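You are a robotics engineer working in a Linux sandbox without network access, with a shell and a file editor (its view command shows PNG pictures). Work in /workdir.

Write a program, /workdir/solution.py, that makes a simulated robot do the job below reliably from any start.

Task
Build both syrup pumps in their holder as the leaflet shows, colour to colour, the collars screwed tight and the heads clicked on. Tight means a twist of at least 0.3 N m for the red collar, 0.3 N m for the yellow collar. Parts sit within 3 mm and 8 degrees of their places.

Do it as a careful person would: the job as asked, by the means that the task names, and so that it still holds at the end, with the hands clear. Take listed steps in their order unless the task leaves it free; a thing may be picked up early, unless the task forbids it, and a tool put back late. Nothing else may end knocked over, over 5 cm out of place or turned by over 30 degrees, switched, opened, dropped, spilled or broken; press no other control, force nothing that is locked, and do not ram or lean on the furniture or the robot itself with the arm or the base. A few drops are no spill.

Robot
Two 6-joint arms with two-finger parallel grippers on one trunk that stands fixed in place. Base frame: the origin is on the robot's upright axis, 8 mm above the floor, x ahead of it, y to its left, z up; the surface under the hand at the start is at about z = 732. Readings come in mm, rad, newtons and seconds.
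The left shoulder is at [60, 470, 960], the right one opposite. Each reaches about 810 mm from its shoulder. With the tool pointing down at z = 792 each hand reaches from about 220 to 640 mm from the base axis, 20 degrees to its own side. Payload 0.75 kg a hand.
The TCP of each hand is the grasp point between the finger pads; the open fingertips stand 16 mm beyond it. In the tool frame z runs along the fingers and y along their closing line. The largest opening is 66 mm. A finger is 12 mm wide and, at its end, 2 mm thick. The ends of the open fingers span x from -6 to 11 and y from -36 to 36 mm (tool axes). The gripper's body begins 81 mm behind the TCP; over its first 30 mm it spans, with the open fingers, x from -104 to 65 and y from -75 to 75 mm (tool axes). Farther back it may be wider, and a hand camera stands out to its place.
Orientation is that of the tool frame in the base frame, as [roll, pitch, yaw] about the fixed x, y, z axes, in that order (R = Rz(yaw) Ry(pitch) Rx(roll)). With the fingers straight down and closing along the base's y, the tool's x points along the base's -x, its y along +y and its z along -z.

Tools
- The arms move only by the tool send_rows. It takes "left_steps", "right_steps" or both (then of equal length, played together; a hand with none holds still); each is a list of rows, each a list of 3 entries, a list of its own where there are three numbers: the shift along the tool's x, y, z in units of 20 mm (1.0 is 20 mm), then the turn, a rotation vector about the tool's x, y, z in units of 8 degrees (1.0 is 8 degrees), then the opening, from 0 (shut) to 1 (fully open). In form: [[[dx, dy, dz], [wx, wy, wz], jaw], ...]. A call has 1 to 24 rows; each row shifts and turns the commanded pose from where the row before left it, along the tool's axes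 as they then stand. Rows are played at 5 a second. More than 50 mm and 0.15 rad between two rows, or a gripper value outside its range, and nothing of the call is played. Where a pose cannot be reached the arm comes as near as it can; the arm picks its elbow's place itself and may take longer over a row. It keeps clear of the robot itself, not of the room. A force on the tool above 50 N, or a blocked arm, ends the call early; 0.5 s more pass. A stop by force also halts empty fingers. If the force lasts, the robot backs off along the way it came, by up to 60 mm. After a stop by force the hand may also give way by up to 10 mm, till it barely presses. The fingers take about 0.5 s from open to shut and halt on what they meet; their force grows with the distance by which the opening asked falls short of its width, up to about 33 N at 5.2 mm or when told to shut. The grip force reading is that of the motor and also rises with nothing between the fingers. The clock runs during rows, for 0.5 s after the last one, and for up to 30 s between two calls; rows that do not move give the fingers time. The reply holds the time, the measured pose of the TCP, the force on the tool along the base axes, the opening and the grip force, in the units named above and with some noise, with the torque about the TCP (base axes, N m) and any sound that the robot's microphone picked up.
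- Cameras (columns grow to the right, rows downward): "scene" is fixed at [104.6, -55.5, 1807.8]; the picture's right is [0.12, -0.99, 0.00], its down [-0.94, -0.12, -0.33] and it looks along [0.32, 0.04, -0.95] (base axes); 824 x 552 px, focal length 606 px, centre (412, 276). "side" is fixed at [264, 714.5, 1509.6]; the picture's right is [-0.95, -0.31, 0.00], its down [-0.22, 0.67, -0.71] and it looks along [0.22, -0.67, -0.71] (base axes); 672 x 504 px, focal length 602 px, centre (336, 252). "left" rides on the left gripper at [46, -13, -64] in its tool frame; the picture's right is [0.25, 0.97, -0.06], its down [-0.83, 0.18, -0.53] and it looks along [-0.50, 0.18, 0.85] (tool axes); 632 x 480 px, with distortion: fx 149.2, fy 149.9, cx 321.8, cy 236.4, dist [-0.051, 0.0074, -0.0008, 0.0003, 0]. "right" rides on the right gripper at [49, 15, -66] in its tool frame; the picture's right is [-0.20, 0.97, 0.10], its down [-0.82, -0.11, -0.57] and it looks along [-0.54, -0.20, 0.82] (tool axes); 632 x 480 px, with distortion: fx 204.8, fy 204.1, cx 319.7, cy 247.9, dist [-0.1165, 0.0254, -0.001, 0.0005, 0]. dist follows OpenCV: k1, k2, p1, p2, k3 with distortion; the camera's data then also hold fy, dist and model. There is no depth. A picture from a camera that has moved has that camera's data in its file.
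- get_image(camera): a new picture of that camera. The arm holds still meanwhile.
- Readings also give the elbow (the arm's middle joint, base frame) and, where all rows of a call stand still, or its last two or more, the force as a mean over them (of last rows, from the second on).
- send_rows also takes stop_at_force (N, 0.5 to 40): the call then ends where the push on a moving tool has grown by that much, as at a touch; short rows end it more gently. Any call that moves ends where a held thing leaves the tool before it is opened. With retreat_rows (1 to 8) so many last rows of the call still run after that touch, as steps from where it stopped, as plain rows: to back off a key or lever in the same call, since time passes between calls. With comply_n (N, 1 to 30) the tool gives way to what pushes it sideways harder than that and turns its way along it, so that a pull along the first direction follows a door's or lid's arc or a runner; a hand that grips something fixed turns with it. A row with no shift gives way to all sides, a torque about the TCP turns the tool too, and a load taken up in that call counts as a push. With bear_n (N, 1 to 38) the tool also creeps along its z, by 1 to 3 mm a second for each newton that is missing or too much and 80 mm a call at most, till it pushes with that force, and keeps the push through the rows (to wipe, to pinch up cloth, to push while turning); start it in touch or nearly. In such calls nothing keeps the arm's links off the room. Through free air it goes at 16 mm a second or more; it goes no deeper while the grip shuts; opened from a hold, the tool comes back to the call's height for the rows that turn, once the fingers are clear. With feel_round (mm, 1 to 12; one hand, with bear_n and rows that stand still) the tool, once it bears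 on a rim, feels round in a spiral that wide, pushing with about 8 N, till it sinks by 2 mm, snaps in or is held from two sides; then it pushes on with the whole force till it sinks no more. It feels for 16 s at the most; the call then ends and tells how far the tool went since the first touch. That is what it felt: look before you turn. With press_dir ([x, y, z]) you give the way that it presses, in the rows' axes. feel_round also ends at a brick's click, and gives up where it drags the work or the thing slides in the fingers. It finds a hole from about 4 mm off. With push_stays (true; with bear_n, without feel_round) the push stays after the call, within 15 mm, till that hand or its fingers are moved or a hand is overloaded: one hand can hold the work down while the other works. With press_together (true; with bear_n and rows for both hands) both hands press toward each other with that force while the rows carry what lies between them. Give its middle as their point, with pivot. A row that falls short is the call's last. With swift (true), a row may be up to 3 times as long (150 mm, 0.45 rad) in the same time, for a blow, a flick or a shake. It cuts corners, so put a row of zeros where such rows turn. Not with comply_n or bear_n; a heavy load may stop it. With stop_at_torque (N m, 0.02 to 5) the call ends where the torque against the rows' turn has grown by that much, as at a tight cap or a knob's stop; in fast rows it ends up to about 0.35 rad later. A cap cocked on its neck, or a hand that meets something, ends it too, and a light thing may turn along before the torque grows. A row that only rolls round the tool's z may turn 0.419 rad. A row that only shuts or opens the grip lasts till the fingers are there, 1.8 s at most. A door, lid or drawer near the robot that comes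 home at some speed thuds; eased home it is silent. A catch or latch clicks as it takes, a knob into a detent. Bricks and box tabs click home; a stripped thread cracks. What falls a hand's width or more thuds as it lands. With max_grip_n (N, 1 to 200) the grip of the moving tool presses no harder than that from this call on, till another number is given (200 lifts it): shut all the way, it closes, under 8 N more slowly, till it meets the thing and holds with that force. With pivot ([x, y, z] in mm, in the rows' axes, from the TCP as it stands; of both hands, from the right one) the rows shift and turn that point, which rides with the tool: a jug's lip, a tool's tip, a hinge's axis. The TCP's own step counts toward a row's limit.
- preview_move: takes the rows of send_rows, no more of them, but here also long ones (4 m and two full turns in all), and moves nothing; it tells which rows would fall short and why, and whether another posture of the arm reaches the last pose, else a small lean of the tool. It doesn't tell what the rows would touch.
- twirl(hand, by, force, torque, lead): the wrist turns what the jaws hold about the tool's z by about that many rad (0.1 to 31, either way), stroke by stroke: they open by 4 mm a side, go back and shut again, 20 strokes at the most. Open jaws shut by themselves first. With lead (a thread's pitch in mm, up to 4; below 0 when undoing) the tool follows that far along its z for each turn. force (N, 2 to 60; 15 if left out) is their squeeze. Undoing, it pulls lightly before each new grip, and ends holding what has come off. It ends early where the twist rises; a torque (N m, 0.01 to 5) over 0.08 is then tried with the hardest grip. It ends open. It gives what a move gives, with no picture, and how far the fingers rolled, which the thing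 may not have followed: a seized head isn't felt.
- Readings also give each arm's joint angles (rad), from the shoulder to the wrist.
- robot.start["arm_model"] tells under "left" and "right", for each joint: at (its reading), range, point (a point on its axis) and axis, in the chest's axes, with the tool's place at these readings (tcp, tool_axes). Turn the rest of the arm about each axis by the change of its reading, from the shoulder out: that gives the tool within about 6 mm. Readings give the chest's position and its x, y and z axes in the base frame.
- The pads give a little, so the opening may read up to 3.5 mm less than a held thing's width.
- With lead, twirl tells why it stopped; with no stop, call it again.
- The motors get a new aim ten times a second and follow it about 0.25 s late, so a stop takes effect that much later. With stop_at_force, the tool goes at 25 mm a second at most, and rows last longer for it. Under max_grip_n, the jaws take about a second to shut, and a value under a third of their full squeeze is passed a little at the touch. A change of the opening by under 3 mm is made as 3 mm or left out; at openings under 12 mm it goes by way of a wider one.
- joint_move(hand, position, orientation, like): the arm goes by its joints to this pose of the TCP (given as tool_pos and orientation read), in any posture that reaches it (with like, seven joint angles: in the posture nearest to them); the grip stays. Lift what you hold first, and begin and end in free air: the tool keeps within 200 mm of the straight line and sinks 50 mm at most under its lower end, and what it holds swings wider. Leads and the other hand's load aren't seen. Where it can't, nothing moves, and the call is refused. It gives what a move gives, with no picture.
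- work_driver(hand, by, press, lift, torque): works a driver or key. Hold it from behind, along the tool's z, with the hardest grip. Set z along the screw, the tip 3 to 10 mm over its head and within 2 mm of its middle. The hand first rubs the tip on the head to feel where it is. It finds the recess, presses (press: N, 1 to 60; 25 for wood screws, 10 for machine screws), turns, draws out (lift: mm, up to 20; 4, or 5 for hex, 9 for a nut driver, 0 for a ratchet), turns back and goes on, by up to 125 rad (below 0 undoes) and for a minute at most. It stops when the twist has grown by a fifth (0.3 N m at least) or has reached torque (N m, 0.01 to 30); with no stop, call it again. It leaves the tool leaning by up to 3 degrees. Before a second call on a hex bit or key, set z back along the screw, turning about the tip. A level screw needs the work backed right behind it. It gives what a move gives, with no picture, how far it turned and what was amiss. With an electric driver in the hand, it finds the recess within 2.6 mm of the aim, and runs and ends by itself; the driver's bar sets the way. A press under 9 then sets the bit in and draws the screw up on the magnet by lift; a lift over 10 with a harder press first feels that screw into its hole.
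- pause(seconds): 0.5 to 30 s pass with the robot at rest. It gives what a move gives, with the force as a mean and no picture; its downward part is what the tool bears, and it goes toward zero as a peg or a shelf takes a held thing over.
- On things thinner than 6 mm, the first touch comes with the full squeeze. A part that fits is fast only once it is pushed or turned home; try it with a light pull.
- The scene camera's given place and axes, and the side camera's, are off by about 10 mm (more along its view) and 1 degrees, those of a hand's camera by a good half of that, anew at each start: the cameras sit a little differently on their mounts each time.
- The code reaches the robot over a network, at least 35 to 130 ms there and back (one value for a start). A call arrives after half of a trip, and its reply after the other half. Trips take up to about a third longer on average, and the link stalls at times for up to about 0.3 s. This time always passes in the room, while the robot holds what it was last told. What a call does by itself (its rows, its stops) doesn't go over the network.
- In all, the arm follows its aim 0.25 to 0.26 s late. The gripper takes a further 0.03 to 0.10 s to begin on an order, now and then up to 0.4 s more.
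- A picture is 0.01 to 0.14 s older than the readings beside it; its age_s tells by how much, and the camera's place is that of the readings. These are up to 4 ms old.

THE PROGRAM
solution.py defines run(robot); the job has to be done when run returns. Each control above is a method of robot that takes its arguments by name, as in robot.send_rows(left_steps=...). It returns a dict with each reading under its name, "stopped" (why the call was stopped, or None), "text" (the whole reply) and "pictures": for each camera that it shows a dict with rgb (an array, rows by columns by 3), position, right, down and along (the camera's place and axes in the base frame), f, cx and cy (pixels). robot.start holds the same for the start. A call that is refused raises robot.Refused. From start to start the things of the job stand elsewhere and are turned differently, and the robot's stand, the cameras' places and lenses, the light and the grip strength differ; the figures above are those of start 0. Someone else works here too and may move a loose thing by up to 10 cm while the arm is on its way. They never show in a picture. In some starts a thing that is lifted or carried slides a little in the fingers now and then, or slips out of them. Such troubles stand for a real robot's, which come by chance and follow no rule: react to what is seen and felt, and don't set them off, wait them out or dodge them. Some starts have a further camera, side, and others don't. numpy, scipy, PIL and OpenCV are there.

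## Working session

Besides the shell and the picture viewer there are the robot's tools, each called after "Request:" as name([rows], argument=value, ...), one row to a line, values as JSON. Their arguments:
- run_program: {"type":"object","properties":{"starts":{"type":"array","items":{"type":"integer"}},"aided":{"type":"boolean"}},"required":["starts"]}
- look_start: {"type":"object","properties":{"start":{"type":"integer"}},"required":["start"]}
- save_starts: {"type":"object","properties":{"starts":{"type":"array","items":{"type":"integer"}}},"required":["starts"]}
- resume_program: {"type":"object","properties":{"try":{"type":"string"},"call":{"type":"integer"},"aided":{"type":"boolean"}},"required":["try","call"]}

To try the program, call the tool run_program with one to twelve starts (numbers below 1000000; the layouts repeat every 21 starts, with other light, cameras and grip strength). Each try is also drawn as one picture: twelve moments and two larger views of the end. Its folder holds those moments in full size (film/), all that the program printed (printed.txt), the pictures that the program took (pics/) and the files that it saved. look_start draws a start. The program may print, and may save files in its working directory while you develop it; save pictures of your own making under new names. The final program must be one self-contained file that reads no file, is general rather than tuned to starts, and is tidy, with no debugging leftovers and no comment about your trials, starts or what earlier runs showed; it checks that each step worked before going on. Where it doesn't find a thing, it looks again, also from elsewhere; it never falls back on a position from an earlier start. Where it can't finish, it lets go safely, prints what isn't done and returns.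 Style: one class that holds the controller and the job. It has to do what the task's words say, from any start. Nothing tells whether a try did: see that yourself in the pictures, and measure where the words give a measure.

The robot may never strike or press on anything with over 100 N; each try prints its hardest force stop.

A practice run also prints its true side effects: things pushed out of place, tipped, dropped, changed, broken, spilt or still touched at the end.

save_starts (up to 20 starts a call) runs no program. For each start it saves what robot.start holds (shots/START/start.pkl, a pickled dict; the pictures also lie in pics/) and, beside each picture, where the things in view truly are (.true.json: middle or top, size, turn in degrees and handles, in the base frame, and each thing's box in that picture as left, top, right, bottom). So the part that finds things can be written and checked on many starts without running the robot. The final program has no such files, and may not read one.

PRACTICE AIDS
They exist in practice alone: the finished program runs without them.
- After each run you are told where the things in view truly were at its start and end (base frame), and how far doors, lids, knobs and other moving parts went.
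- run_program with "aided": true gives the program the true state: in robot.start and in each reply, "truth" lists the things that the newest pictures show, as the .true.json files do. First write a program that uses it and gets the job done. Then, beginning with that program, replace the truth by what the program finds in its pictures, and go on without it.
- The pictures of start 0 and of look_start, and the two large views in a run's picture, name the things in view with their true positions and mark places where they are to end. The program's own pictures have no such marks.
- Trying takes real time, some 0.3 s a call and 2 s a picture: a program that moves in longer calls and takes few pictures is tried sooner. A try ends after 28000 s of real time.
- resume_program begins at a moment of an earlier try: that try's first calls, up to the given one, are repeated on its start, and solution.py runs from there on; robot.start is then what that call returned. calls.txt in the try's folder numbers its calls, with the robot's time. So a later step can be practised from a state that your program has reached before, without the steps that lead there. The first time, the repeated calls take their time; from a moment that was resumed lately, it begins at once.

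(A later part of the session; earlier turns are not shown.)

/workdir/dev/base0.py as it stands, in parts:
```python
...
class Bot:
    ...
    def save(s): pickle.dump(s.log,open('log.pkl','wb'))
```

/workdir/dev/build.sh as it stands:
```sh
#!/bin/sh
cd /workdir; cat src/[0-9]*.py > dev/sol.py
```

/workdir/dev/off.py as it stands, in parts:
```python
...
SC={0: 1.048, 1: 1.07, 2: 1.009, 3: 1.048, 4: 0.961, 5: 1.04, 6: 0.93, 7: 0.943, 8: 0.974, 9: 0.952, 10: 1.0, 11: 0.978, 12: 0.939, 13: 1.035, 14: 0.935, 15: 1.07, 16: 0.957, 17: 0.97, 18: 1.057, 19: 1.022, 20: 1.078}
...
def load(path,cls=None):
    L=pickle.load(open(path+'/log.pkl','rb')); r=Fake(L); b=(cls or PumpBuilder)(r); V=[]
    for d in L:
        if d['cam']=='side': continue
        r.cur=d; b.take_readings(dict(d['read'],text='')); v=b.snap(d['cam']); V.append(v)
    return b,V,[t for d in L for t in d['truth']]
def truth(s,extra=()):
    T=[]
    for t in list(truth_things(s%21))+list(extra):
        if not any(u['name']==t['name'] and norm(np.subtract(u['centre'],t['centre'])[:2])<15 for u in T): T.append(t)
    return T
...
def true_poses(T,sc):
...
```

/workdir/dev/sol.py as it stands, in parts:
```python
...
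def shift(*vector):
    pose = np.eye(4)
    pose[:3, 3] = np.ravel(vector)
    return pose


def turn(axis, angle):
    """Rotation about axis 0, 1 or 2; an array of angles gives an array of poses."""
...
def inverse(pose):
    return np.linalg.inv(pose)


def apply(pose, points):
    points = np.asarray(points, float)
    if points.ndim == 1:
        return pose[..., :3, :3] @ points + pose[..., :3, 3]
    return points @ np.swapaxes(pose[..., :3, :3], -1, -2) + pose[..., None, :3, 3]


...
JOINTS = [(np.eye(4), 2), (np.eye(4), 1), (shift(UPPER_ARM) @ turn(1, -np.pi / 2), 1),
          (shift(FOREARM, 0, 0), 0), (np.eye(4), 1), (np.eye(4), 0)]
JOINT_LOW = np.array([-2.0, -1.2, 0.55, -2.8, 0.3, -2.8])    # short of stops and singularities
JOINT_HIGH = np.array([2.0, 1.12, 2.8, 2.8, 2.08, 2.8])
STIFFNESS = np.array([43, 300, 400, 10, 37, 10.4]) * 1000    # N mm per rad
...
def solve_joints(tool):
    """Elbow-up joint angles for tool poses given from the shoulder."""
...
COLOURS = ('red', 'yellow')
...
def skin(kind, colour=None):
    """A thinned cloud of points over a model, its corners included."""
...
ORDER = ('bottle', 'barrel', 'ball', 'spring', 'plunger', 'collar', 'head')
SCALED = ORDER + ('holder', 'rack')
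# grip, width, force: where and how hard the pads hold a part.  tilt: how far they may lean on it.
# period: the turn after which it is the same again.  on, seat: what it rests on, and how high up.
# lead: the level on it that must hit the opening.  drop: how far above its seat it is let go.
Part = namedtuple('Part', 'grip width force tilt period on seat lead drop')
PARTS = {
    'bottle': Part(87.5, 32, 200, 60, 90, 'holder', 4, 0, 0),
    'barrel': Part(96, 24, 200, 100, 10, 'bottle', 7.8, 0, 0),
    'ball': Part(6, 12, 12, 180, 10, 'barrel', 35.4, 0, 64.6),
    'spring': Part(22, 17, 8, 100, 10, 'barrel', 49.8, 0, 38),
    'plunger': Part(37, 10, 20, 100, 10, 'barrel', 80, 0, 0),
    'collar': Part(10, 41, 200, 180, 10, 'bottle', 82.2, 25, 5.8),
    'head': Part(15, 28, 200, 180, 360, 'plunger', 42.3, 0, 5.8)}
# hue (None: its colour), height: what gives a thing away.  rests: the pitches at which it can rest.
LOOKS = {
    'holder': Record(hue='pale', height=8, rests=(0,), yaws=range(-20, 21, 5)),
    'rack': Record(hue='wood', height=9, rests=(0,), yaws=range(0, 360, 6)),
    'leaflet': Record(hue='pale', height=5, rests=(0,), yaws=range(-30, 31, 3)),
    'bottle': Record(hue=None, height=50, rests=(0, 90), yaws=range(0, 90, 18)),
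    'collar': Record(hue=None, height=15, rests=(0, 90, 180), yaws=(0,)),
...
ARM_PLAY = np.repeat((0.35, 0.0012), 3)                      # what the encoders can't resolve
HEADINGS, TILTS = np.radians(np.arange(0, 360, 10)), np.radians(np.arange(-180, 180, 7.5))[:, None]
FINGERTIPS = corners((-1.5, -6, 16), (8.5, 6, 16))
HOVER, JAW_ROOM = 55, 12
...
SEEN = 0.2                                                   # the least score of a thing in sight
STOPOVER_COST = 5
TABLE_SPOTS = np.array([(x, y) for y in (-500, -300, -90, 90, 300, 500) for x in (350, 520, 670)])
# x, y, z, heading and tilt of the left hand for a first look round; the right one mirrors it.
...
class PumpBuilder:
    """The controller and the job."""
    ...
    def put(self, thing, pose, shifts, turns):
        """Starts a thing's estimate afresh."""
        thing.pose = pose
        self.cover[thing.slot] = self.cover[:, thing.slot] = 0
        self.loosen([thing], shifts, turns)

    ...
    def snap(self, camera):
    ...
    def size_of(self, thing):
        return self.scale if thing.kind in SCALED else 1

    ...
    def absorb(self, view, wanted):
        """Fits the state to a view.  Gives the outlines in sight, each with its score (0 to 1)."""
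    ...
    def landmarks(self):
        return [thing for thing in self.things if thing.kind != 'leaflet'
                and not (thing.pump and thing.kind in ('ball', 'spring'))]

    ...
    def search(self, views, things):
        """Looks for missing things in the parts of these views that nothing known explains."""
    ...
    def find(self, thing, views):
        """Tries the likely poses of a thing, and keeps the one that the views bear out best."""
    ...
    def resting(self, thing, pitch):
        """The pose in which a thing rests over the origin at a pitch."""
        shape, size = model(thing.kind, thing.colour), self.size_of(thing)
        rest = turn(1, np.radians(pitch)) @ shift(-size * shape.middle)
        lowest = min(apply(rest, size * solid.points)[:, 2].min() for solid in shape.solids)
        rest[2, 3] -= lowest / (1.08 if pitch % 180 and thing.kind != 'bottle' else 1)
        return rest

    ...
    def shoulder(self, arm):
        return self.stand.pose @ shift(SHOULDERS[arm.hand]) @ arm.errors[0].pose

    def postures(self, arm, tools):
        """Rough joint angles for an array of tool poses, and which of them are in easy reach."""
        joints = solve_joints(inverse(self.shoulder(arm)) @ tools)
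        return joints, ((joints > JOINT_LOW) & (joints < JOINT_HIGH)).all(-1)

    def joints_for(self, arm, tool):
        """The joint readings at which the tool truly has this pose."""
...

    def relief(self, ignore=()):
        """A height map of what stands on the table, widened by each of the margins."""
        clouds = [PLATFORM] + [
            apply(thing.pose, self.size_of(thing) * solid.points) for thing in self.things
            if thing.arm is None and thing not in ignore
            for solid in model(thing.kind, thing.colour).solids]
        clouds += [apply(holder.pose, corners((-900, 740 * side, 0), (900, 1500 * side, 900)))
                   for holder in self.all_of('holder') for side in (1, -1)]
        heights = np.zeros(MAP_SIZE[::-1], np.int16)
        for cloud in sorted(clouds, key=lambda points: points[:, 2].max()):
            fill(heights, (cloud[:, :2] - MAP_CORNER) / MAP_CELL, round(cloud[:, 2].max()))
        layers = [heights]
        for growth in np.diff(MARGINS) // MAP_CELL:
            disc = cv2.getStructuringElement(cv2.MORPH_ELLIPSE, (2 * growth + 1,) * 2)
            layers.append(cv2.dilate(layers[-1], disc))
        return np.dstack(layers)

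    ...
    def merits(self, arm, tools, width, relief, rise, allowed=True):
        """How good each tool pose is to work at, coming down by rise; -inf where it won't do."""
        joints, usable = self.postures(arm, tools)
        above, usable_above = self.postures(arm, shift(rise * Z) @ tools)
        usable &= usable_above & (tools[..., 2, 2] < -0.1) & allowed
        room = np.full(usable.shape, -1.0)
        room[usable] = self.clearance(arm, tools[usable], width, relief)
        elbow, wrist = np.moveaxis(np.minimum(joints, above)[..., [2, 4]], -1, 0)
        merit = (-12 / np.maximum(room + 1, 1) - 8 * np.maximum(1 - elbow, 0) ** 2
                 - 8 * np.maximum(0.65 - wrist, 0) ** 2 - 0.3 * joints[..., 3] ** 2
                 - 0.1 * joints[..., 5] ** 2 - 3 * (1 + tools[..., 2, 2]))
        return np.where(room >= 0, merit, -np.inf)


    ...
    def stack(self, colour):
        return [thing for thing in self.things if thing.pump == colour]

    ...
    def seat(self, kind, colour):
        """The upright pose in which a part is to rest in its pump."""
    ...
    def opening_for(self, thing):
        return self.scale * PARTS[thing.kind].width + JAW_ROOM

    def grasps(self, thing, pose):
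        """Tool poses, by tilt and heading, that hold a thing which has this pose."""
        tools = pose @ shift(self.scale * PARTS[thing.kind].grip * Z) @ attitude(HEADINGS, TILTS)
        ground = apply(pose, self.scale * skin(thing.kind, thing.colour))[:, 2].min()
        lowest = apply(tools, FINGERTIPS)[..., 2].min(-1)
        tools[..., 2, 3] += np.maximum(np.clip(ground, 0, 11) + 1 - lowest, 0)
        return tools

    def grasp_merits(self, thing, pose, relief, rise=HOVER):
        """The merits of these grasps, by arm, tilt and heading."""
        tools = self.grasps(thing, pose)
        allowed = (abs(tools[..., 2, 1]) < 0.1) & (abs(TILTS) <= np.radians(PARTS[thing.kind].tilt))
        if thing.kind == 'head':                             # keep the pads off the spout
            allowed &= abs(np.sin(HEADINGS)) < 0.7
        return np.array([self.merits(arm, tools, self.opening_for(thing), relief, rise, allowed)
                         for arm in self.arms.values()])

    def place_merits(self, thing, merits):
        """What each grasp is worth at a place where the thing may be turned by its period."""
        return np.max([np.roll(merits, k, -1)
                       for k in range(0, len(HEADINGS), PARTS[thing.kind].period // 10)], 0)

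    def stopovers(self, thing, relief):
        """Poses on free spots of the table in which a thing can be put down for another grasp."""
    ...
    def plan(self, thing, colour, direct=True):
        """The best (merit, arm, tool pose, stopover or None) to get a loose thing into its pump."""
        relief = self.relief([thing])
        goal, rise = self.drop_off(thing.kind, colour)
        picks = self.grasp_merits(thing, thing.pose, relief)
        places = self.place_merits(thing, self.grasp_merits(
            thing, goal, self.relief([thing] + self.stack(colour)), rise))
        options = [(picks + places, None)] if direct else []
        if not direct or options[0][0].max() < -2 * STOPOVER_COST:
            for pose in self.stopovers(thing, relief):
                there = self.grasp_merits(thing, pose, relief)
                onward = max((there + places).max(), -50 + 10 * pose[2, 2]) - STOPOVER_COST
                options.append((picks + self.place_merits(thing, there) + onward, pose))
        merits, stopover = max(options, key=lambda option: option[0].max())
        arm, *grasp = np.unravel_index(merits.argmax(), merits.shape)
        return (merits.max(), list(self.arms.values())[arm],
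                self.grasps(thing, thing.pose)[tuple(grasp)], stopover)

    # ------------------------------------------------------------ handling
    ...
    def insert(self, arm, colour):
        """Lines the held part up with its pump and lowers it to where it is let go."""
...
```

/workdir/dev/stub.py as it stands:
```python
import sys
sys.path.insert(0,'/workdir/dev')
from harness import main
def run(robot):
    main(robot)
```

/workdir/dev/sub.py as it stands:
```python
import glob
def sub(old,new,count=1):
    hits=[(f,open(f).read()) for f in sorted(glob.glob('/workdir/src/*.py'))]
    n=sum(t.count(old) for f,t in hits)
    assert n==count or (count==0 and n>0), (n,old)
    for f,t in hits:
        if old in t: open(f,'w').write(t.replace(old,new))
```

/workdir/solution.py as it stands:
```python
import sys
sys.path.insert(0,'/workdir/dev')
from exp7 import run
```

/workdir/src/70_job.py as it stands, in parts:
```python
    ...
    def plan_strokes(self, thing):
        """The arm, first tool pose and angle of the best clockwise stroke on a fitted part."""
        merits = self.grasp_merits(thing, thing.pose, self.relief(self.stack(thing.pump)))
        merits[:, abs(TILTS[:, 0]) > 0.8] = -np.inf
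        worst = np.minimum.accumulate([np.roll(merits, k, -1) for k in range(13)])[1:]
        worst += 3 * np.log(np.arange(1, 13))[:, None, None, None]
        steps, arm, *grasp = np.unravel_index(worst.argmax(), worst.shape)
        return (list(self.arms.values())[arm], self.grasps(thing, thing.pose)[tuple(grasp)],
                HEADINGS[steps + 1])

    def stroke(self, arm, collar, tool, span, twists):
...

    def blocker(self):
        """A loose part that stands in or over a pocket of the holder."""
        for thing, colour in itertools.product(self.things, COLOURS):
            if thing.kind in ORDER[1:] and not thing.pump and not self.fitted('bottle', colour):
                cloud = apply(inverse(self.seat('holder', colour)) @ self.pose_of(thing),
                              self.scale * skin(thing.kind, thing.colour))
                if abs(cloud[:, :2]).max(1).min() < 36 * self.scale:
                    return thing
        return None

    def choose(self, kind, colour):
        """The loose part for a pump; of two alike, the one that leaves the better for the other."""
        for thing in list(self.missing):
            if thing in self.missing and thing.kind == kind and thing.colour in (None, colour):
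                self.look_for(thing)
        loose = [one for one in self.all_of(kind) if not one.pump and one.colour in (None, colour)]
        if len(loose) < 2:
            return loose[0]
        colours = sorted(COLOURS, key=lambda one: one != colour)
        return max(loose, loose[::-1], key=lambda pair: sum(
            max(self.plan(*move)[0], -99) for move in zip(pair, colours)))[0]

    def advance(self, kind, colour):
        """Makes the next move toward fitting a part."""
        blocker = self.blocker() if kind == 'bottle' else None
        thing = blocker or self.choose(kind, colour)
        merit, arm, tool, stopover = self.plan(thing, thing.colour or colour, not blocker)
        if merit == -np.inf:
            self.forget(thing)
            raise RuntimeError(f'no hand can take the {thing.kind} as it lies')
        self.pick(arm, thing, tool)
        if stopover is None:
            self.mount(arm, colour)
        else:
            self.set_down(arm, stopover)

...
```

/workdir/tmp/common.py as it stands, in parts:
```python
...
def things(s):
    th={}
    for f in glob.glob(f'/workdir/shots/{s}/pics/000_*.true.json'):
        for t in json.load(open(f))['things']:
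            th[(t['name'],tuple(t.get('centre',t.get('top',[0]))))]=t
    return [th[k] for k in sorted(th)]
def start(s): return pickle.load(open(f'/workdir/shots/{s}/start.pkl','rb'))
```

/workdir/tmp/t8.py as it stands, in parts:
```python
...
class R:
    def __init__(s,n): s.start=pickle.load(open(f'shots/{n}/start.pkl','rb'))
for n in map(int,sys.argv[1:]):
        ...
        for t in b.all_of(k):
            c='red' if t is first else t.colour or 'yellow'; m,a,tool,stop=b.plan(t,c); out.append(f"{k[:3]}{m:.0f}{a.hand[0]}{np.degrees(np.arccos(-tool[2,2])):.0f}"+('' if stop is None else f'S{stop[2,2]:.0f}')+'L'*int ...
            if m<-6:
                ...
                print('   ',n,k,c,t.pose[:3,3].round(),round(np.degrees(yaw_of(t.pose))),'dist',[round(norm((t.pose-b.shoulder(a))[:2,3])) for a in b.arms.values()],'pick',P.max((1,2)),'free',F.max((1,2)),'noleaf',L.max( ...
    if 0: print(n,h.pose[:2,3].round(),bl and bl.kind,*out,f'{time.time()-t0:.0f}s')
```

```bash
cd /workdir && cp dev/stub.py solution.py && cat > tmp/e.py <<'E'
import sys; sys.path.insert(0,'/workdir/dev')
from sub import sub
sub("[-2.0, -1.2, 0.55, -2.8, 0.3, -2.8]) ","[-2.0, -1.2, 0.4, -2.8, 0.14, -2.8]) ")
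sub("[2.0, 1.12, 2.8,","[2.0, 1.22, 2.8,")
sub('''        joints = solve_joints(inverse(self.shoulder(arm)) @ tools)
''','''        joints = solve_joints(inverse(self.shoulder(arm)) @ tools)
        joints[..., 1:] -= [error.pose[(axis + 2) % 3, (axis + 1) % 3]
                            for error, (_, axis) in zip(arm.errors, JOINTS)][1:]
''')
sub('''        merit = (-12 / np.maximum(room + 1, 1) - 8 * np.maximum(1 - elbow, 0) ** 2
                 - 8 * np.maximum(0.65 - wrist, 0) ** 2 - 0.3 * joints[..., 3] ** 2
                 - 0.1 * joints[..., 5] ** 2 - 3 * (1 + tools[..., 2, 2]))
''','''        merit = (-12 / np.maximum(room + 1, 1) - 100 * np.maximum(joints[..., 1] - 1.08, 0) ** 2
                 - 8 * np.maximum(1 - elbow, 0) ** 2 - 8 * np.maximum(0.65 - wrist, 0) ** 2
                 - 0.3 * joints[..., 3] ** 2 - 0.1 * joints[..., 5] ** 2
                 - 3 * (1 + tools[..., 2, 2]))
''')
sub("np.arange(-180, 180, 7.5))","np.arange(-180, 180, 5))")
sub("'grip width force tilt period","'grip width force slack tilt period")
sub('''hold a part.  tilt: how far they may lean on it.
''','''hold a part.
# slack, tilt: how far they may stay short of that, and lean on it.
''')
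for k,s in (("(87.5, 32, 200,",8),("(96, 24, 200,",3),("(6, 12, 12,",2),("(22, 17, 8,",9),("(37, 10, 20,",7),("(10, 41, 200,",13),("(15, 28, 200,",8)): sub(k,f"{k} {s},")
sub('''    def grasp_merits(self, thing, pose, relief, rise=HOVER):
        """The merits of these grasps, by arm, tilt and heading."""
        tools = self.grasps(thing, pose)
        allowed = (abs(tools[..., 2, 1]) < 0.1) & (abs(TILTS) <= np.radians(PARTS[thing.kind].tilt))
        if thing.kind == 'head':                             # keep the pads off the spout
            allowed &= abs(np.sin(HEADINGS)) < 0.7
        return np.array([self.merits(arm, tools, self.opening_for(thing), relief, rise, allowed)
                         for arm in self.arms.values()])
''','''    def grasp_merits(self, thing, tools, relief, rise=HOVER):
        """The merits of these grasps, by arm, tilt and heading."""
        across = abs(np.sin(HEADINGS)) * (thing.kind == 'head')     # keeps the pads off the spout
        allowed = ((abs(tools[..., 2, 1]) < 0.1) & (across < 0.9)
                   & (abs(TILTS) <= np.radians(PARTS[thing.kind].tilt)))
        return np.array([self.merits(arm, tools, self.opening_for(thing), relief, rise, allowed)
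                         for arm in self.arms.values()]) - 8 * np.maximum(across - 0.65, 0)

    def picks(self, thing, relief):
        """Merits and tool poses for picking a thing up, and whether they hold it firmly."""
        options = []
        for short in (0, 0.5, 1):
            tools = self.grasps(thing, thing.pose) @ shift(-short * PARTS[thing.kind].slack * Z)
            options.append((self.grasp_merits(thing, tools, relief) - 6 * short, tools, not short))
            if options[-1][0].max() > AWKWARD:
                break
        return max(options, key=lambda option: option[0].max())
''')
sub('''        picks = self.grasp_merits(thing, thing.pose, relief)
        places = self.place_merits(thing, self.grasp_merits(
            thing, goal, self.relief([thing] + self.stack(colour)), rise))
        options = [(picks + places, None)] if direct else []
        if not direct or options[0][0].max() < -2 * STOPOVER_COST:
            for pose in self.stopovers(thing, relief):
                there = self.grasp_merits(thing, pose, relief)
''','''        picks, tools, firm = self.picks(thing, relief)
        places = self.place_merits(thing, self.grasp_merits(
            thing, self.grasps(thing, goal), self.relief([thing] + self.stack(colour)), rise))
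        options = [(picks + places, None)] if direct and firm else []
        if not options or options[0][0].max() < AWKWARD:
            for pose in self.stopovers(thing, relief):
                there = self.grasp_merits(thing, self.grasps(thing, pose), relief)
''')
sub('''        return (merits.max(), list(self.arms.values())[arm],
                self.grasps(thing, thing.pose)[tuple(grasp)], stopover)
''','''        return merits.max(), list(self.arms.values())[arm], tools[tuple(grasp)], stopover
''')
sub("STOPOVER_COST = 5\n","AWKWARD, STOPOVER_COST = -9, 5                               # on the scale of the poses' merits\n")
sub('''        merits = self.grasp_merits(thing, thing.pose, self.relief(self.stack(thing.pump)))
''','''        tools = self.grasps(thing, thing.pose)
        merits = self.grasp_merits(thing, tools, self.relief(self.stack(thing.pump)))
''')
sub('''        return (list(self.arms.values())[arm], self.grasps(thing, thing.pose)[tuple(grasp)],
                HEADINGS[steps + 1])
''','''        return list(self.arms.values())[arm], tools[tuple(grasp)], HEADINGS[steps + 1]
''')
sub("    def relief(self, ignore=()):","    def relief(self, ignore=(), planned=()):")
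sub('''            apply(thing.pose, self.size_of(thing) * solid.points) for thing in self.things
            if thing.arm is None and thing not in ignore
''','''            apply(thing.pose, self.size_of(thing) * solid.points)
            for thing in (*self.things, *planned) if thing.arm is None and thing not in ignore
''')
t=open('src/70_job.py').read(); a=t.index("    def blocker"); b=t.index("    def choose")
t=t[:a]+'''    def loose_parts(self):
        return [thing for thing in self.things if thing.kind in PARTS and not thing.pump]

    def ease(self, thing, ignore=(), planned=()):
        return self.picks(thing, self.relief([thing, *ignore], planned))[0].max()

    def in_the_way(self):
        """A part that stands in a pocket of the holder, or that the pumps would shut in."""
        pumps = [Record(slot=None, kind=kind, colour=colour, pose=self.seat(kind, colour), arm=None)
                 for kind in ('bottle', 'collar', 'head') for colour in COLOURS]
        for thing in self.loose_parts():
            cloud = apply(thing.pose, self.scale * skin(thing.kind, thing.colour))
            gap = min(abs(apply(inverse(self.seat('holder', colour)), cloud)[:, :2]).max(1).min()
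                      for colour in COLOURS)
            later = self.ease(thing, self.loose_parts(), pumps)
            if thing.kind != 'bottle' and (gap < 36 * self.scale or later < AWKWARD
                                           and later < self.ease(thing, self.loose_parts()) - 1):
                return thing
        return None

    def first_to_move(self, thing):
        """The thing itself, or a part next to it that leaves the hand no room."""
        if self.ease(thing) > AWKWARD:
            return thing
        return max([thing] + self.loose_parts(),
                   key=lambda one: self.ease(thing, [one]) + STOPOVER_COST * (one is thing))

'''+t[b:]
open('src/70_job.py','w').write(t)
sub('''        blocker = self.blocker() if kind == 'bottle' else None
        thing = blocker or self.choose(kind, colour)
        merit, arm, tool, stopover = self.plan(thing, thing.colour or colour, not blocker)
''','''        part = self.choose(kind, colour)
        thing = self.first_to_move(kind == 'bottle' and self.in_the_way() or part)
        merit, arm, tool, stopover = self.plan(thing, thing.colour or colour, thing is part)
''')
E
python tmp/e.py; sh dev/build.sh
cat > tmp/t7.py <<'E'
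import sys; sys.path.insert(0,'/workdir/dev')
from off import *
import os
class R:
    def __init__(s,n): s.start=pickle.load(open(f'shots/{n}/start.pkl','rb'))
    def get_image(s,camera): return s.start
def world(m):
    n=m%21; b=PumpBuilder(R(m)); b.scale=SC[n]; b.cover[0,0]=1e-6; T=truth(n,truth_things(n+21)); z0=np.median([x['centre'][2]-x['size'][2]/2 for x in truth_things(n)])
    for x,(k,c,p) in zip(T,true_poses(T,SC[n])):
        t=next((t for t in b.missing if t.kind==k and t.colour==c),None)
        if t is None: continue
        b.missing.remove(t); b.things.append(t)
        if k in('spring','plunger') and x['size'][2]<22: p=p@turn(2,np.pi/2*(x['size'][1]>x['size'][0]))@b.resting(t,LOOKS[k].rests[1])
        if k in('barrel','plunger','bottle') and x in truth_things(n): p[2,3]+=max(0,x['centre'][2]-x['size'][2]/2-z0)
        b.put(t,p,(1,1,.1),(.002,.002,.02))
    return b
for n in map(int,sys.argv[1:]):
    f=f'tmp/holder{n}.npy'
    if not os.path.exists(f):
        C=[]
        for m in (n,n+21):
            if m>39: continue
            b=world(m); v=b.snap('scene'); b.absorb(v,b.landmarks()); h=b.missing[0]; b.search([v],[]); b.things.append(h); C.append((b.find(h,[v]),h.pose))
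        print([(round(c[0],2),c[1][:2,3].round()) for c in C],end=' '); np.save(f,max(C,key=lambda c:c[0])[1])
    b=world(n); h=b.missing.pop(0); b.things.append(h); h.pose=np.load(f); b.missing=[]
    t0=time.time(); out=[]
    for k in ORDER:
      for c in COLOURS:
        for it in range(8):
            try: part=b.choose(k,c)
            except IndexError: break
            t=b.first_to_move(k=='bottle' and b.in_the_way() or part); m,a,tool,stop=b.plan(t,t.colour or c,t is part)
            if m<-6 or stop is not None or t.pose[2,2]<.5: out.append(f"{k[:3]}:{t.kind[:3]}{m:.0f}{a.hand[0]}{np.degrees(np.arccos(-tool[2,2])):.0f}"+('' if stop is None else f'S{stop[2,2]:.0f}')+'L'*int(t.pose[2,2]<.5)+'w'*(not b.picks(t,b.relief([t]))[2]))
            if m==-np.inf: b.things.remove(t); continue
            if stop is None: t.pose=b.seat(k,c); t.pump=c; break
            t.pose=stop
    print(n,h.pose[:2,3].round(),*out,f'{time.time()-t0:.0f}s')
E
export OPENBLAS_NUM_THREADS=1; python tmp/t7.py 0 1 2 3 4 5 6 7 8 9 10 > tmp/o1.txt 2>&1 & python tmp/t7.py 11 12 13 14 15 16 17 18 19 20 > tmp/o2.txt 2>&1; wait; cat tmp/o1.txt tmp/o2.txt | sed 's/np.float64//g; s/array//g'
```

```text
[((0.8), ([516., -27.])), ((0.81), ([516., -27.]))] 0 [516. -27.] bot:bar-8r20S1 bot:plu-11l30S1 bot:col-15r50S1 hea:hea-7l0S1 9s
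[((0.82), ([515., -33.])), ((0.7), ([516., -33.]))] 1 [515. -33.] 5s
[((0.81), ([501., -24.])), ((0.73), ([501., -24.]))] 2 [501. -24.] bot:hea-9r30S1 7s
[((0.81), ([523.,  -3.])), ((0.84), ([524.,  -3.]))] 3 [524.  -3.] bot:col-17r35S1w 6s
[((0.76), ([482.,  89.])), ((0.78), ([482.,  89.]))] 4 [482.  89.] 5s
[((0.75), ([561.,  37.])), ((0.82), ([561.,  36.]))] 5 [561.  36.] 4s
[((0.77), ([472.,  36.])), ((0.87), ([472.,  36.]))] 6 [472.  36.] hea:hea-17l35S1w 7s
[((0.86), ([488.,  77.])), ((0.74), ([488.,  77.]))] 7 [488.  77.] bot:plu-7l15S1 6s
[((0.84), ([541.,  43.])), ((0.85), ([541.,  43.]))] 8 [541.  43.] bot:spr-16r45S1w hea:hea-7r45 hea:hea-16l45S1 7s
[((0.84), ([510.,  88.])), ((0.79), ([510.,  88.]))] 9 [510.  88.] bot:plu-7l5S1 6s
[((0.8), ([499.,  43.])), ((0.8), ([499.,  43.]))] 10 [499.  43.] 4s
[((0.8), ([508., 214.])), ((0.73), ([508., 213.]))] 11 [508. 214.] col:col-16r45S1w col:col-7r0S1 6s
[((0.78), ([515.,  53.])), ((0.85), ([514.,  53.]))] 12 [514.  53.] 5s
[((0.67), ([497., -13.])), ((0.85), ([496., -12.]))] 13 [496. -12.] bot:bar-7r15S1 6s
[((0.86), ([510., 109.])), ((0.77), ([510., 109.]))] 14 [510. 109.] bot:spr-8l20S1 6s
[((0.75), ([493.,   1.])), ((0.78), ([493.,   1.]))] 15 [493.   1.] bot:hea-15l35S1 8s
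[((0.73), ([518.,  35.])), ((0.71), ([519.,  35.]))] 16 [518.  35.] bot:bar-7r20S1 bot:spr-10l35S1 7s
[((0.88), ([500.,  69.])), ((0.84), ([500.,  69.]))] 17 [500.  69.] bot:hea-14r35S1 8s
[((0.8), ([533.,  34.])), ((0.71), ([533.,  35.]))] 18 [533.  34.] bot:col-19r35S1w hea:hea-10l25S1 hea:hea-9l15S1 10s
[((0.72), ([494., -52.]))] 19 [494. -52.] hea:hea-14l45S1 hea:hea-9r45 6s
[((0.81), ([549.,  13.]))] 20 [549.  13.] 5s
```

Request:
run_program(starts=[1,4,7,0], aided=true)

```text
start 1: the program ran to its end; ended at 601 s after 312 calls; force stops 0; side effects: none; picture: runs/018_start1/film.png
truly, at the start (base frame, mm): strawberry bottle middle [451.0, 210.0, 795.0], turned 5.0 degrees; pump barrel middle [500.0, 324.0, 797.0], turned 1.0 degrees; valve ball middle [570.0, 154.0, 772.0], turned -116.0 degrees; pump spring middle [533.0, 413.0, 761.0], turned -178.0 degrees; pump plunger middle [415.0, 128.0, 773.0], turned 13.0 degrees; mango bottle middle [377.0, -530.0, 795.0], turned 2.0 degrees; pump barrel middle [612.0, -251.0, 797.0], turned -127.0 degrees; valve ball middle [490.0, -215.0, 772.0], turned -90.0 degrees; pump spring middle [632.0, 40.0, 761.0], turned 122.0 degrees; pump plunger middle [348.0, -346.0, 773.0], turned 149.0 degrees; red collar middle [658.0, 145.0, 760.0], turned 152.0 degrees; red pump head middle [315.0, -102.0, 757.0], turned 60.0 degrees; yellow collar middle [735.0, -407.0, 760.0], turned -1.0 degrees; yellow pump head middle [405.0, -69.0, 757.0], turned -154.0 degrees; drying rack middle [490.0, -306.0, 763.0], turned -90.0 degrees; drying rack middle [611.0, 235.0, 763.0], turned -116.0 degrees
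truly, at the end (base frame, mm): strawberry bottle middle [522.0, 20.0, 800.0], turned -7.0 degrees; pump barrel middle [522.0, 19.0, 810.0], turned -66.0 degrees; valve ball middle [522.0, 19.0, 802.0], turned -141.0 degrees; pump spring middle [533.0, 413.0, 761.0], turned -178.0 degrees; pump plunger middle [415.0, 128.0, 773.0], turned 13.0 degrees; mango bottle middle [510.0, -86.0, 800.0], turned 83.0 degrees; pump barrel middle [511.0, -86.0, 810.0], turned -103.0 degrees; valve ball middle [490.0, -215.0, 772.0], turned -90.0 degrees; pump spring middle [632.0, 40.0, 761.0], turned 122.0 degrees; pump plunger middle [348.0, -346.0, 773.0], turned 149.0 degrees; red collar middle [658.0, 145.0, 760.0], turned 152.0 degrees; red pump head middle [315.0, -102.0, 757.0], turned 60.0 degrees; yellow collar middle [735.0, -407.0, 760.0], turned -1.0 degrees; yellow pump head middle [405.0, -69.0, 757.0], turned -154.0 degrees; drying rack middle [490.0, -306.0, 763.0], turned -90.0 degrees

start 4: the program ran to its end; ended at 612 s after 323 calls; force stops 0; side effects: none; picture: runs/018_start4/film.png
truly, at the start (base frame, mm): strawberry bottle middle [310.0, 298.0, 779.0], turned 16.0 degrees; pump barrel middle [390.0, 170.0, 781.0], turned -108.0 degrees; valve ball middle [457.0, 285.0, 758.0], turned -83.0 degrees; pump spring middle [575.0, 332.0, 748.0], turned 48.0 degrees; pump plunger middle [438.0, 307.0, 769.0], turned 14.0 degrees; mango bottle middle [353.0, -298.0, 779.0], turned -103.0 degrees; pump barrel middle [679.0, -257.0, 781.0], turned 79.0 degrees; valve ball middle [515.0, -136.0, 758.0], turned -74.0 degrees; pump spring middle [657.0, -158.0, 748.0], turned -37.0 degrees; pump plunger middle [557.0, 102.0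, 759.0], turned -114.0 degrees; red collar middle [414.0, -99.0, 747.0], turned 7.0 degrees; red pump head middle [318.0, 18.0, 745.0], turned -179.0 degrees; yellow collar middle [620.0, -105.0, 747.0], turned -94.0 degrees; yellow pump head middle [327.0, 430.0, 745.0], turned 33.0 degrees; drying rack middle [447.0, 365.0, 750.0], turned -83.0 degrees; drying rack middle [538.0, -214.0, 750.0], turned -74.0 degrees
truly, at the end (base frame, mm): strawberry bottle middle [476.0, 137.0, 783.0], turned 6.0 degrees; pump barrel middle [477.0, 137.0, 793.0], turned -106.0 degrees; pump spring middle [575.0, 332.0, 748.0], turned 48.0 degrees; pump plunger middle [450.0, 197.0, 742.0], turned 9.0 degrees; mango bottle middle [487.0, 41.0, 783.0], turned 5.0 degrees; pump barrel middle [487.0, 40.0, 793.0], turned 99.0 degrees; valve ball middle [515.0, -136.0, 758.0], turned -74.0 degrees; pump spring middle [657.0, -158.0, 748.0], turned -37.0 degrees; pump plunger middle [557.0, 102.0, 759.0], turned -114.0 degrees; red collar middle [414.0, -99.0, 747.0], turned 7.0 degrees; red pump head middle [318.0, 18.0, 745.0], turned -179.0 degrees; yellow collar middle [620.0, -105.0, 747.0], turned -94.0 degrees; yellow pump head middle [327.0, 430.0, 745.0], turned 33.0 degrees; drying rack middle [446.0, 358.0, 750.0], turned -82.0 degrees

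start 7: the program ran to its end; ended at 514 s after 310 calls; force stops 0; side effects: sp ball red is still touched; picture: runs/018_start7/film.png
truly, at the start (base frame, mm): strawberry bottle middle [324.0, 260.0, 784.0], turned -90.0 degrees; pump barrel middle [663.0, 456.0, 786.0], turned 86.0 degrees; valve ball middle [509.0, 282.0, 764.0], turned -67.0 degrees; pump spring middle [576.0, 131.0, 754.0], turned -10.0 degrees; pump plunger middle [287.0, 502.0, 764.0], turned 24.0 degrees; mango bottle middle [453.0, -130.0, 784.0], turned 47.0 degrees; pump barrel middle [372.0, 86.0, 786.0], turned -161.0 degrees; valve ball middle [571.0, -94.0, 764.0], turned -78.0 degrees; pump spring middle [563.0, -304.0, 754.0], turned -175.0 degrees; pump plunger middle [482.0, 32.0, 768.0], turned 99.0 degrees; red collar middle [361.0, 365.0, 753.0], turned -70.0 degrees; red pump head middle [363.0, 187.0, 750.0], turned 0.0 degrees; yellow collar middle [362.0, -317.0, 753.0], turned -115.0 degrees; yellow pump head middle [329.0, 13.0, 750.0], turned 116.0 degrees; drying rack middle [477.0, 356.0, 756.0], turned -67.0 degrees; drying rack middle [588.0, -172.0, 756.0], turned -78.0 degrees
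truly, at the end (base frame, mm): strawberry bottle middle [484.0, 123.0, 788.0], turned -84.0 degrees; pump barrel middle [493.0, 30.0, 797.0], turned 40.0 degrees; valve ball middle [368.0, -16.0, 785.0], turned -96.0 degrees; pump spring middle [576.0, 131.0, 754.0], turned -10.0 degrees; pump plunger middle [287.0, 502.0, 764.0], turned 24.0 degrees; mango bottle middle [493.0, 30.0, 788.0], turned 96.0 degrees; pump barrel middle [484.0, 123.0, 797.0], turned -153.0 degrees; valve ball middle [571.0, -94.0, 764.0], turned -78.0 degrees; pump spring middle [563.0, -304.0, 754.0], turned -175.0 degrees; pump plunger middle [309.0, 138.0, 764.0], turned 88.0 degrees; red collar middle [361.0, 365.0, 753.0], turned -70.0 degrees; red pump head middle [363.0, 187.0, 750.0], turned 0.0 degrees; yellow collar middle [362.0, -317.0, 753.0], turned -115.0 degrees; yellow pump head middle [329.0, 13.0, 750.0], turned 116.0 degrees; drying rack middle [588.0, -172.0, 756.0], turned -78.0 degrees; drying rack middle [481.0, 330.0, 756.0], turned -60.0 degrees

start 0: the program ran to its end; ended at 3198 s after 1446 calls; force stops 0; side effects: none; picture: runs/018_start0/film.png
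truly, at the start (base frame, mm): strawberry bottle middle [446.0, 54.0, 782.0], turned 113.0 degrees; pump barrel middle [659.0, 68.0, 784.0], turned 47.0 degrees; valve ball middle [486.0, 160.0, 759.0], turned -78.0 degrees; pump spring middle [620.0, 426.0, 748.0], turned 113.0 degrees; pump plunger middle [516.0, 41.0, 764.0], turned 22.0 degrees; mango bottle middle [405.0, -358.0, 782.0], turned -138.0 degrees; pump barrel middle [462.0, -70.0, 784.0], turned -32.0 degrees; valve ball middle [596.0, -268.0, 759.0], turned -88.0 degrees; pump spring middle [619.0, -149.0, 748.0], turned 10.0 degrees; pump plunger middle [395.0, -467.0, 760.0], turned 13.0 degrees; red collar middle [639.0, -48.0, 747.0], turned -132.0 degrees; red pump head middle [347.0, -28.0, 744.0], turned 29.0 degrees; yellow collar middle [405.0, -144.0, 747.0], turned -14.0 degrees; yellow pump head middle [594.0, 312.0, 744.0], turned 87.0 degrees; drying rack middle [600.0, -357.0, 750.0], turned -88.0 degrees; drying rack middle [467.0, 247.0, 750.0], turned -78.0 degrees
truly, at the end (base frame, mm): strawberry bottle middle [521.0, 26.0, 786.0], turned 84.0 degrees; pump barrel middle [520.0, 26.0, 796.0], turned -8.0 degrees; valve ball middle [520.0, 26.0, 788.0], turned -47.0 degrees; pump spring middle [620.0, 426.0, 748.0], turned 113.0 degrees; pump plunger middle [354.0, 57.0, 760.0], turned 3.0 degrees; mango bottle middle [510.0, -80.0, 786.0], turned -96.0 degrees; pump barrel middle [510.0, -80.0, 796.0], turned -56.0 degrees; valve ball middle [596.0, -268.0, 759.0], turned -88.0 degrees; pump spring middle [619.0, -149.0, 748.0], turned 10.0 degrees; pump plunger middle [395.0, -467.0, 760.0], turned 13.0 degrees; red collar middle [370.0, 186.0, 747.0], turned -132.0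 degrees; red pump head middle [347.0, -28.0, 744.0], turned 29.0 degrees; yellow collar middle [405.0, -144.0, 747.0], turned -14.0 degrees; yellow pump head middle [594.0, 312.0, 744.0], turned 87.0 degrees; drying rack middle [600.0, -357.0, 750.0], turned -88.0 degrees
```

```bash
cd /workdir; for d in runs/018*; do echo == $d; grep -v "look[12]\|find\|settle\|plan\|grip" $d/log.txt | tail -12 | cut -c1-200; done
```

```text
== runs/018_start0
  [338] stopped in row 8 (left hand): the held thing left the tool; the commanded pose is now the measured one
red pump: stopped in row 8 (left hand): the held thing left the tool; the commanded pose is now the measured one; trying again
red pump: the fingers missed the barrel; trying again
red pump: the fingers missed the barrel; trying again
[453 863s]   lower 79.8/1N 70.3/3N 59.9/2N 50.8/2N 42.2/1N 34.4/3N 29.4/2N 25.2/2N 20.5/2N 15.6/2N 8.9/2N 0.4/2N xy [-2.4  1.4]
[459 866s] CHECKPOINT barrel yellow
[499 919s]   lower 88.5/2N 83.8/2N 79.1/2N 75.0/2N 70.4/3N 65.8/1N 60.7/3N 54.6/2N 49.6/3N 45.2/2N 39.0/2N 34.0/3N 28.1/2N 23.8/3N 19.0/2N 13.4/3N 6.7/2N 3.4/2N 2.2/1N -0.0/2N xy [-1.1 -0.4]
[505 922s] CHECKPOINT ball red
[527 954s]   lower xy [0.3 1. ]
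red pump: the ball is not in its barrel; trying again
Stopped: the ball of the red pump could not be fitted. Not done: red ball, yellow ball, red spring, yellow spring, red plunger, yellow plunger, red collar, yellow collar, red head, yellow head
END cpu 203 MB 377
== runs/018_start1
[62 144s]   lower 20.2/2N 10.2/2N 1.0/4N xy [ 2.1 -0.5]
[68 147s] CHECKPOINT bottle yellow
[94 190s]   lower 31.0/2N 23.5/2N 16.0/3N 8.1/2N 0.7/2N xy [0.4 0.1]
[100 194s] CHECKPOINT barrel red
[133 243s]   lower 90.8/2N 82.4/3N 72.6/3N 62.4/2N 53.8/3N 45.0/2N 36.2/2N 26.6/2N 18.1/2N 7.6/2N 0.5/3N xy [-0.   0.5]
[139 246s] CHECKPOINT barrel yellow
[169 289s]   lower 81.4/2N 72.1/3N 61.2/1N 52.5/2N 43.2/3N 32.7/2N 22.1/2N 11.9/3N 1.9/2N 0.0/4N xy [1.5 0.3]
[175 293s] CHECKPOINT ball red
[197 326s]   lower -1.7/2N xy [-0.5  0.7]
red pump: the ball is not in its barrel; trying again
Stopped: a ball is not to be found. Not done: red ball, yellow ball, red spring, yellow spring, red plunger, yellow plunger, red collar, yellow collar, red head, yellow head
END cpu 62 MB 415
== runs/018_start4
[63 142s]   lower 28.1/2N 21.7/2N 15.5/2N 8.6/2N 1.7/2N -0.2/2N xy [0.4 0.1]
[69 145s] CHECKPOINT bottle yellow
[98 191s]   lower 21.0/2N 12.5/2N 4.1/2N 1.3/3N 1.2/3N -0.2/2N xy [-0.   0.4]
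[104 194s] CHECKPOINT barrel red
[141 244s]   lower 80.3/2N 72.9/3N 64.4/2N 57.3/3N 50.8/3N 43.8/2N 36.9/2N 29.3/1N 22.2/2N 14.3/3N 7.6/3N 1.5/3N 1.5/2N 0.3/3N xy [-0.1  0.1]
[147 248s] CHECKPOINT barrel yellow
[177 290s]   lower 74.5/3N 65.3/3N 56.2/2N 47.6/2N 39.3/2N 29.0/2N 21.5/2N 11.9/2N 3.5/3N -0.2/3N xy [-0.7 -0.4]
[183 294s] CHECKPOINT ball red
[203 326s]   lower 0.4/4N xy [-0.4  0.4]
red pump: the ball is not in its barrel; trying again
Stopped: a ball is not to be found. Not done: red ball, yellow ball, red spring, yellow spring, red plunger, yellow plunger, red collar, yellow collar, red head, yellow head
END cpu 61 MB 416
== runs/018_start7
red pump: the ball has shifted in the fingers; trying again
red pump: the ball has shifted in the fingers; trying again
red pump: the ball has shifted in the fingers; trying again
red pump: the ball has shifted in the fingers; trying again
red pump: the ball has shifted in the fingers; trying again
red pump: the ball has shifted in the fingers; trying again
red pump: the ball has shifted in the fingers; trying again
red pump: the ball has shifted in the fingers; trying again
red pump: the ball has shifted in the fingers; trying again
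red pump: the ball has shifted in the fingers; trying again
Stopped: the ball of the red pump could not be fitted. Not done: red ball, yellow ball, red spring, yellow spring, red plunger, yellow plunger, red collar, yellow collar, red head, yellow head
END cpu 62 MB 325
```

```bash
cd /workdir; sed -n 1,75p runs/018_start1/log.txt | cut -c1-170 | grep -v "^\[.*plan" | head -48; grep -A22 "CHECKPOINT ball red" runs/018_start1/log.txt | cut -c1-170 | grep -v plan
```

```text
[39 85s] find 0.69 holder at [510.2 -26.5  -0. ] ax [-0.1 -0.1]
[39 85s] find 0.78 rack at [ 487.  -299.1   -0.1] ax [-0.1 -0. ] ERR [ 3.  -6.9  0. ]
[39 85s] find 0.80 rack at [604.  241.7   0.1] ax [ 0.  -0.1] ERR [ 7.  -6.7 -0.2]
[39 85s] find 1.00 leaflet at [737.2 -24.    2. ] ax [0. 0.] ERR [ 21.   -1.  -16.1]
[39 85s] find 0.81 bottle at [444.7 213.9  -0.1] ax [-0.3 -0.1] yaw 5 ERR [ 6.6 -3.8  0.2] tyaw 5.0
[39 85s] find 0.63 bottle at [ 376.1 -524.7   -0.1] ax [-0.1  0.2] yaw 3 ERR [ 1.  -5.5  0.2] tyaw 2.0
[39 85s] find 0.90 collar at [648.8 152.5  -0.1] ax [-0.1  0. ] ERR [ 9.2 -7.5  0.3]
[39 85s] find 0.89 collar at [ 730.8 -397.2   -0.1] ax [-0.1  0. ] ERR [ 4.2 -9.9  0.3]
[39 85s] find 0.86 head at [296.6 -89.9   0.1] ax [ 0. -0.] yaw 150 ERR [ 6.5 -5.2  0.4] tyaw 60.0
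[39 85s] find 0.88 head at [405.3 -76.2  -0. ] ax [0. 0.] yaw -64 ERR [ 5.8 -5.1  0.5] tyaw -154.0
[39 85s] find 0.79 barrel at [489.9 329.5  -0. ] ax [ 0.  -0.1] ERR [10.1 -5.5  0. ]
[39 85s] find 0.72 barrel at [ 607.  -243.1   -0.1] ax [-0.1  0. ] ERR [ 5.  -8.   0.1]
[39 85s] find 0.84 plunger at [407.2 133.4   0.1] ax [-0.  -0.1] ERR [ 7.8 -5.4  0.3]
[39 85s] find 0.82 plunger at [ 345.4 -340.6    0. ] ax [0.  0.1] ERR [ 2.6 -5.5  0.4]
[39 85s] find 0.79 ball at [562.5 160.8  20.9] ax [-0.  0.] ERR [ 7.5 -6.8 -0.2]
[39 85s] find 0.75 ball at [ 485.9 -209.    20.9] ax [-0.  0.] ERR [ 4.1 -6.  -0.1]
[39 85s] find 0.52 spring at [522.8 419.    0.2] ax [-0.1 -0. ] ERR [10.2 -6.   0.4]
[39 85s] find 0.50 spring at [624.8  46.4   0.2] ax [-0.1 -0.1] ERR [ 7.2 -6.4  0.3]
[39 85s] scale 1.064 red
[39 85s] CHECKPOINT bottle red
[41 117s]   look1 0.83 [0.83] bottle at [443.5 215.4  -0.1] ax [-0.4 -0. ] yaw 6 ERR [ 7.8 -5.4  0.2] tyaw 5.0 moved 0.1 0.5
[43 119s]   look1 0.78 [0.78] bottle at [443.6 215.6  -0. ] ax [-0.4 -0. ] yaw 6 ERR [ 7.8 -5.6  0.2] tyaw 5.0 moved 0.1 0.3
[45 122s]   settle [-0.2  0.2  0. ] -> [-0.2  0.2  0. ] 0
[46 123s]   grip 33.0 32.9
[48 124s]   look1 0.64 [0.64, 0.64, 0.64] bottle at [443.  215.9  23.9] ax [-0.1  0. ] yaw 7 ERR [ 7.2 -6.   0.2] tyaw 6.0 moved 0.7 0.6
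[52 134s]   look2 0.66 [0.66] bottle at [514.1  27.6  61.9] ax [ 0.3 -0.8] yaw -6 ERR [ 5.6 -6.8  0.6] tyaw -7.0 moved 1.7 1.0
[56 137s]   look2 0.67 [0.67] bottle at [514.6  28.4  39.1] ax [ 0.3 -0.2] yaw -6 ERR [ 6.1 -7.3  0.4] tyaw -7.0 moved 0.2 0.1
[59 140s]   settle [-0.8  2.2 -3.2] -> [-0.  -0.5 -6.4] 3
[62 144s]   lower 20.2/2N 10.2/2N 1.0/4N xy [ 2.1 -0.5]
[64 144s]   look2 0.73 [0.73] bottle at [515.2  26.9   5.3] ax [ 1.3 -0.7] yaw -6 ERR [ 5.6 -6.3  0.3] tyaw -6.0 moved 2.7 1.6
[68 147s]   look2 0.79 [0.79] bottle at [515.1  26.1   4.4] ax [-0.1  0.5] yaw -5 ERR [ 5.9 -6.5  1.3] tyaw -6.0 moved 1.2 1.9
[68 147s] CHECKPOINT bottle yellow
[72 160s]   look1 0.74 [0.74] bottle at [ 376.2 -524.8    0. ] ax [-0.1  0.2] yaw 2 ERR [ 0.9 -5.4  0.7] tyaw 2.0 moved 0.2 0.8
[74 162s]   look1 0.74 [0.74] bottle at [ 376.1 -524.8    0. ] ax [-0.1  0.2] yaw 2 ERR [ 1.  -5.4  0.7] tyaw 2.0 moved 0.1 0.0
[76 164s]   settle [0.1 0.3 0.9] -> [0.1 0.3 0.9] 0
[77 165s]   grip 32.5 32.7
[79 167s]   look1 0.70 [0.7] bottle at [ 375.5 -524.2   23.9] ax [ 0.2 -0.1] yaw 2 ERR [ 1.3 -5.8  0.8] tyaw 1.0 moved 0.5 0.1
[84 180s]   look2 0.53 [0.53, 0.56, 0.52] bottle at [502.3 -79.7  62. ] ax [0.1 0.3] yaw 84 ERR [ 4.7 -6.6  1.7] tyaw 83.0 moved 0.4 0.2
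[88 183s]   look2 0.54 [0.54, 0.52, 0.56] bottle at [504.9 -79.1  42.8] ax [-0.  -0.1] yaw 84 ERR [ 5.1 -5.8  0.9] tyaw 83.0 moved 0.2 0.3
[89 184s]   settle [0.8 0.6 0.5] -> [0.3 0.2 0.1] 1
[94 190s]   lower 31.0/2N 23.5/2N 16.0/3N 8.1/2N 0.7/2N xy [0.4 0.1]
[96 190s]   look2 0.53 [0.53, 0.55, 0.52] bottle at [503.8 -80.2   4.6] ax [0.6 0.3] yaw 84 ERR [ 4.7 -6.1  1.1] tyaw 83.0 moved 0.9 0.6
[100 194s]   look2 0.67 [0.67] bottle at [503.6 -80.5   4.4] ax [0.2 0.7] yaw 84 ERR [ 5.3 -6.1  1.3] tyaw 83.0 moved 0.5 0.5
[100 194s] CHECKPOINT barrel red
[103 205s]   look1 0.88 [0.88] barrel at [490.8 330.    0.1] ax [ 0.1 -0.1] ERR [ 9.2 -5.9  0.6] moved 0.1 0.0
[105 207s]   look1 0.86 [0.86] barrel at [490.8 330.    0.1] ax [ 0.  -0.1] ERR [ 9.2 -6.   0.6] moved 0.1 0.0
[107 210s]   settle [ 0.1 -0.2  0.4] -> [ 0.1 -0.2  0.4] 0
[108 211s]   grip 23.9 32.5
[175 293s] CHECKPOINT ball red
[178 302s]   look1 0.87 [0.87] ball at [563.  161.3  20.6] ax [-0.  0.] ERR [ 7.  -7.3  0.9] moved 0.2 0.1
[180 304s]   look1 0.86 [0.86] ball at [563.  161.4  20.6] ax [-0.  0.] ERR [ 7.  -7.4  0.9] moved 0.2 0.0
[185 310s]   settle [-1.1  0.2 -1.7] -> [ 0.1  0.1 -4.4] 3
[186 311s]   grip 11.6 12.7
[188 313s]   look1 0.17 [0.17, 0.17, 0.17] ball at [564.  160.6  47.4] ax [0.  0.7] ERR [ 8.  -6.6  1.1] moved 0.0 0.1
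[192 322s]   look2 0.55 [0.55, 0.56, 0.55] ball at [516.1  27.3 145.4] ax [0.7 0.1] ERR [ 5.8 -6.3  1. ] moved 1.1 0.5
[196 325s]   look2 0.45 [0.45, 0.45, 0.45] ball at [515.3  26.6 122.1] ax [ 0.3 -0.1] ERR [ 5.7 -6.6  1.4] moved 0.1 0.1
[196 325s]   settle [-0.2  0.4 -0.3] -> [-0.2  0.4 -0.3] 0
[197 326s]   lower -1.7/2N xy [-0.5  0.7]
[199 326s]   look2 0.43 [0.43, 0.45, 0.45] ball at [515.   26.7 118.1] ax [ 0.5 -0.3] ERR [ 5.  -6.6  1.4] moved 0.1 0.1
red pump: the ball is not in its barrel; trying again
[221 384s] find 0.00 ball MISSING
[268 496s] find 0.00 ball MISSING
[312 601s] find 0.00 ball MISSING
Stopped: a ball is not to be found. Not done: red ball, yellow ball, red spring, yellow spring, red plunger, yellow plunger, red collar, yellow collar, red head, yellow h
END cpu 62 MB 415
```

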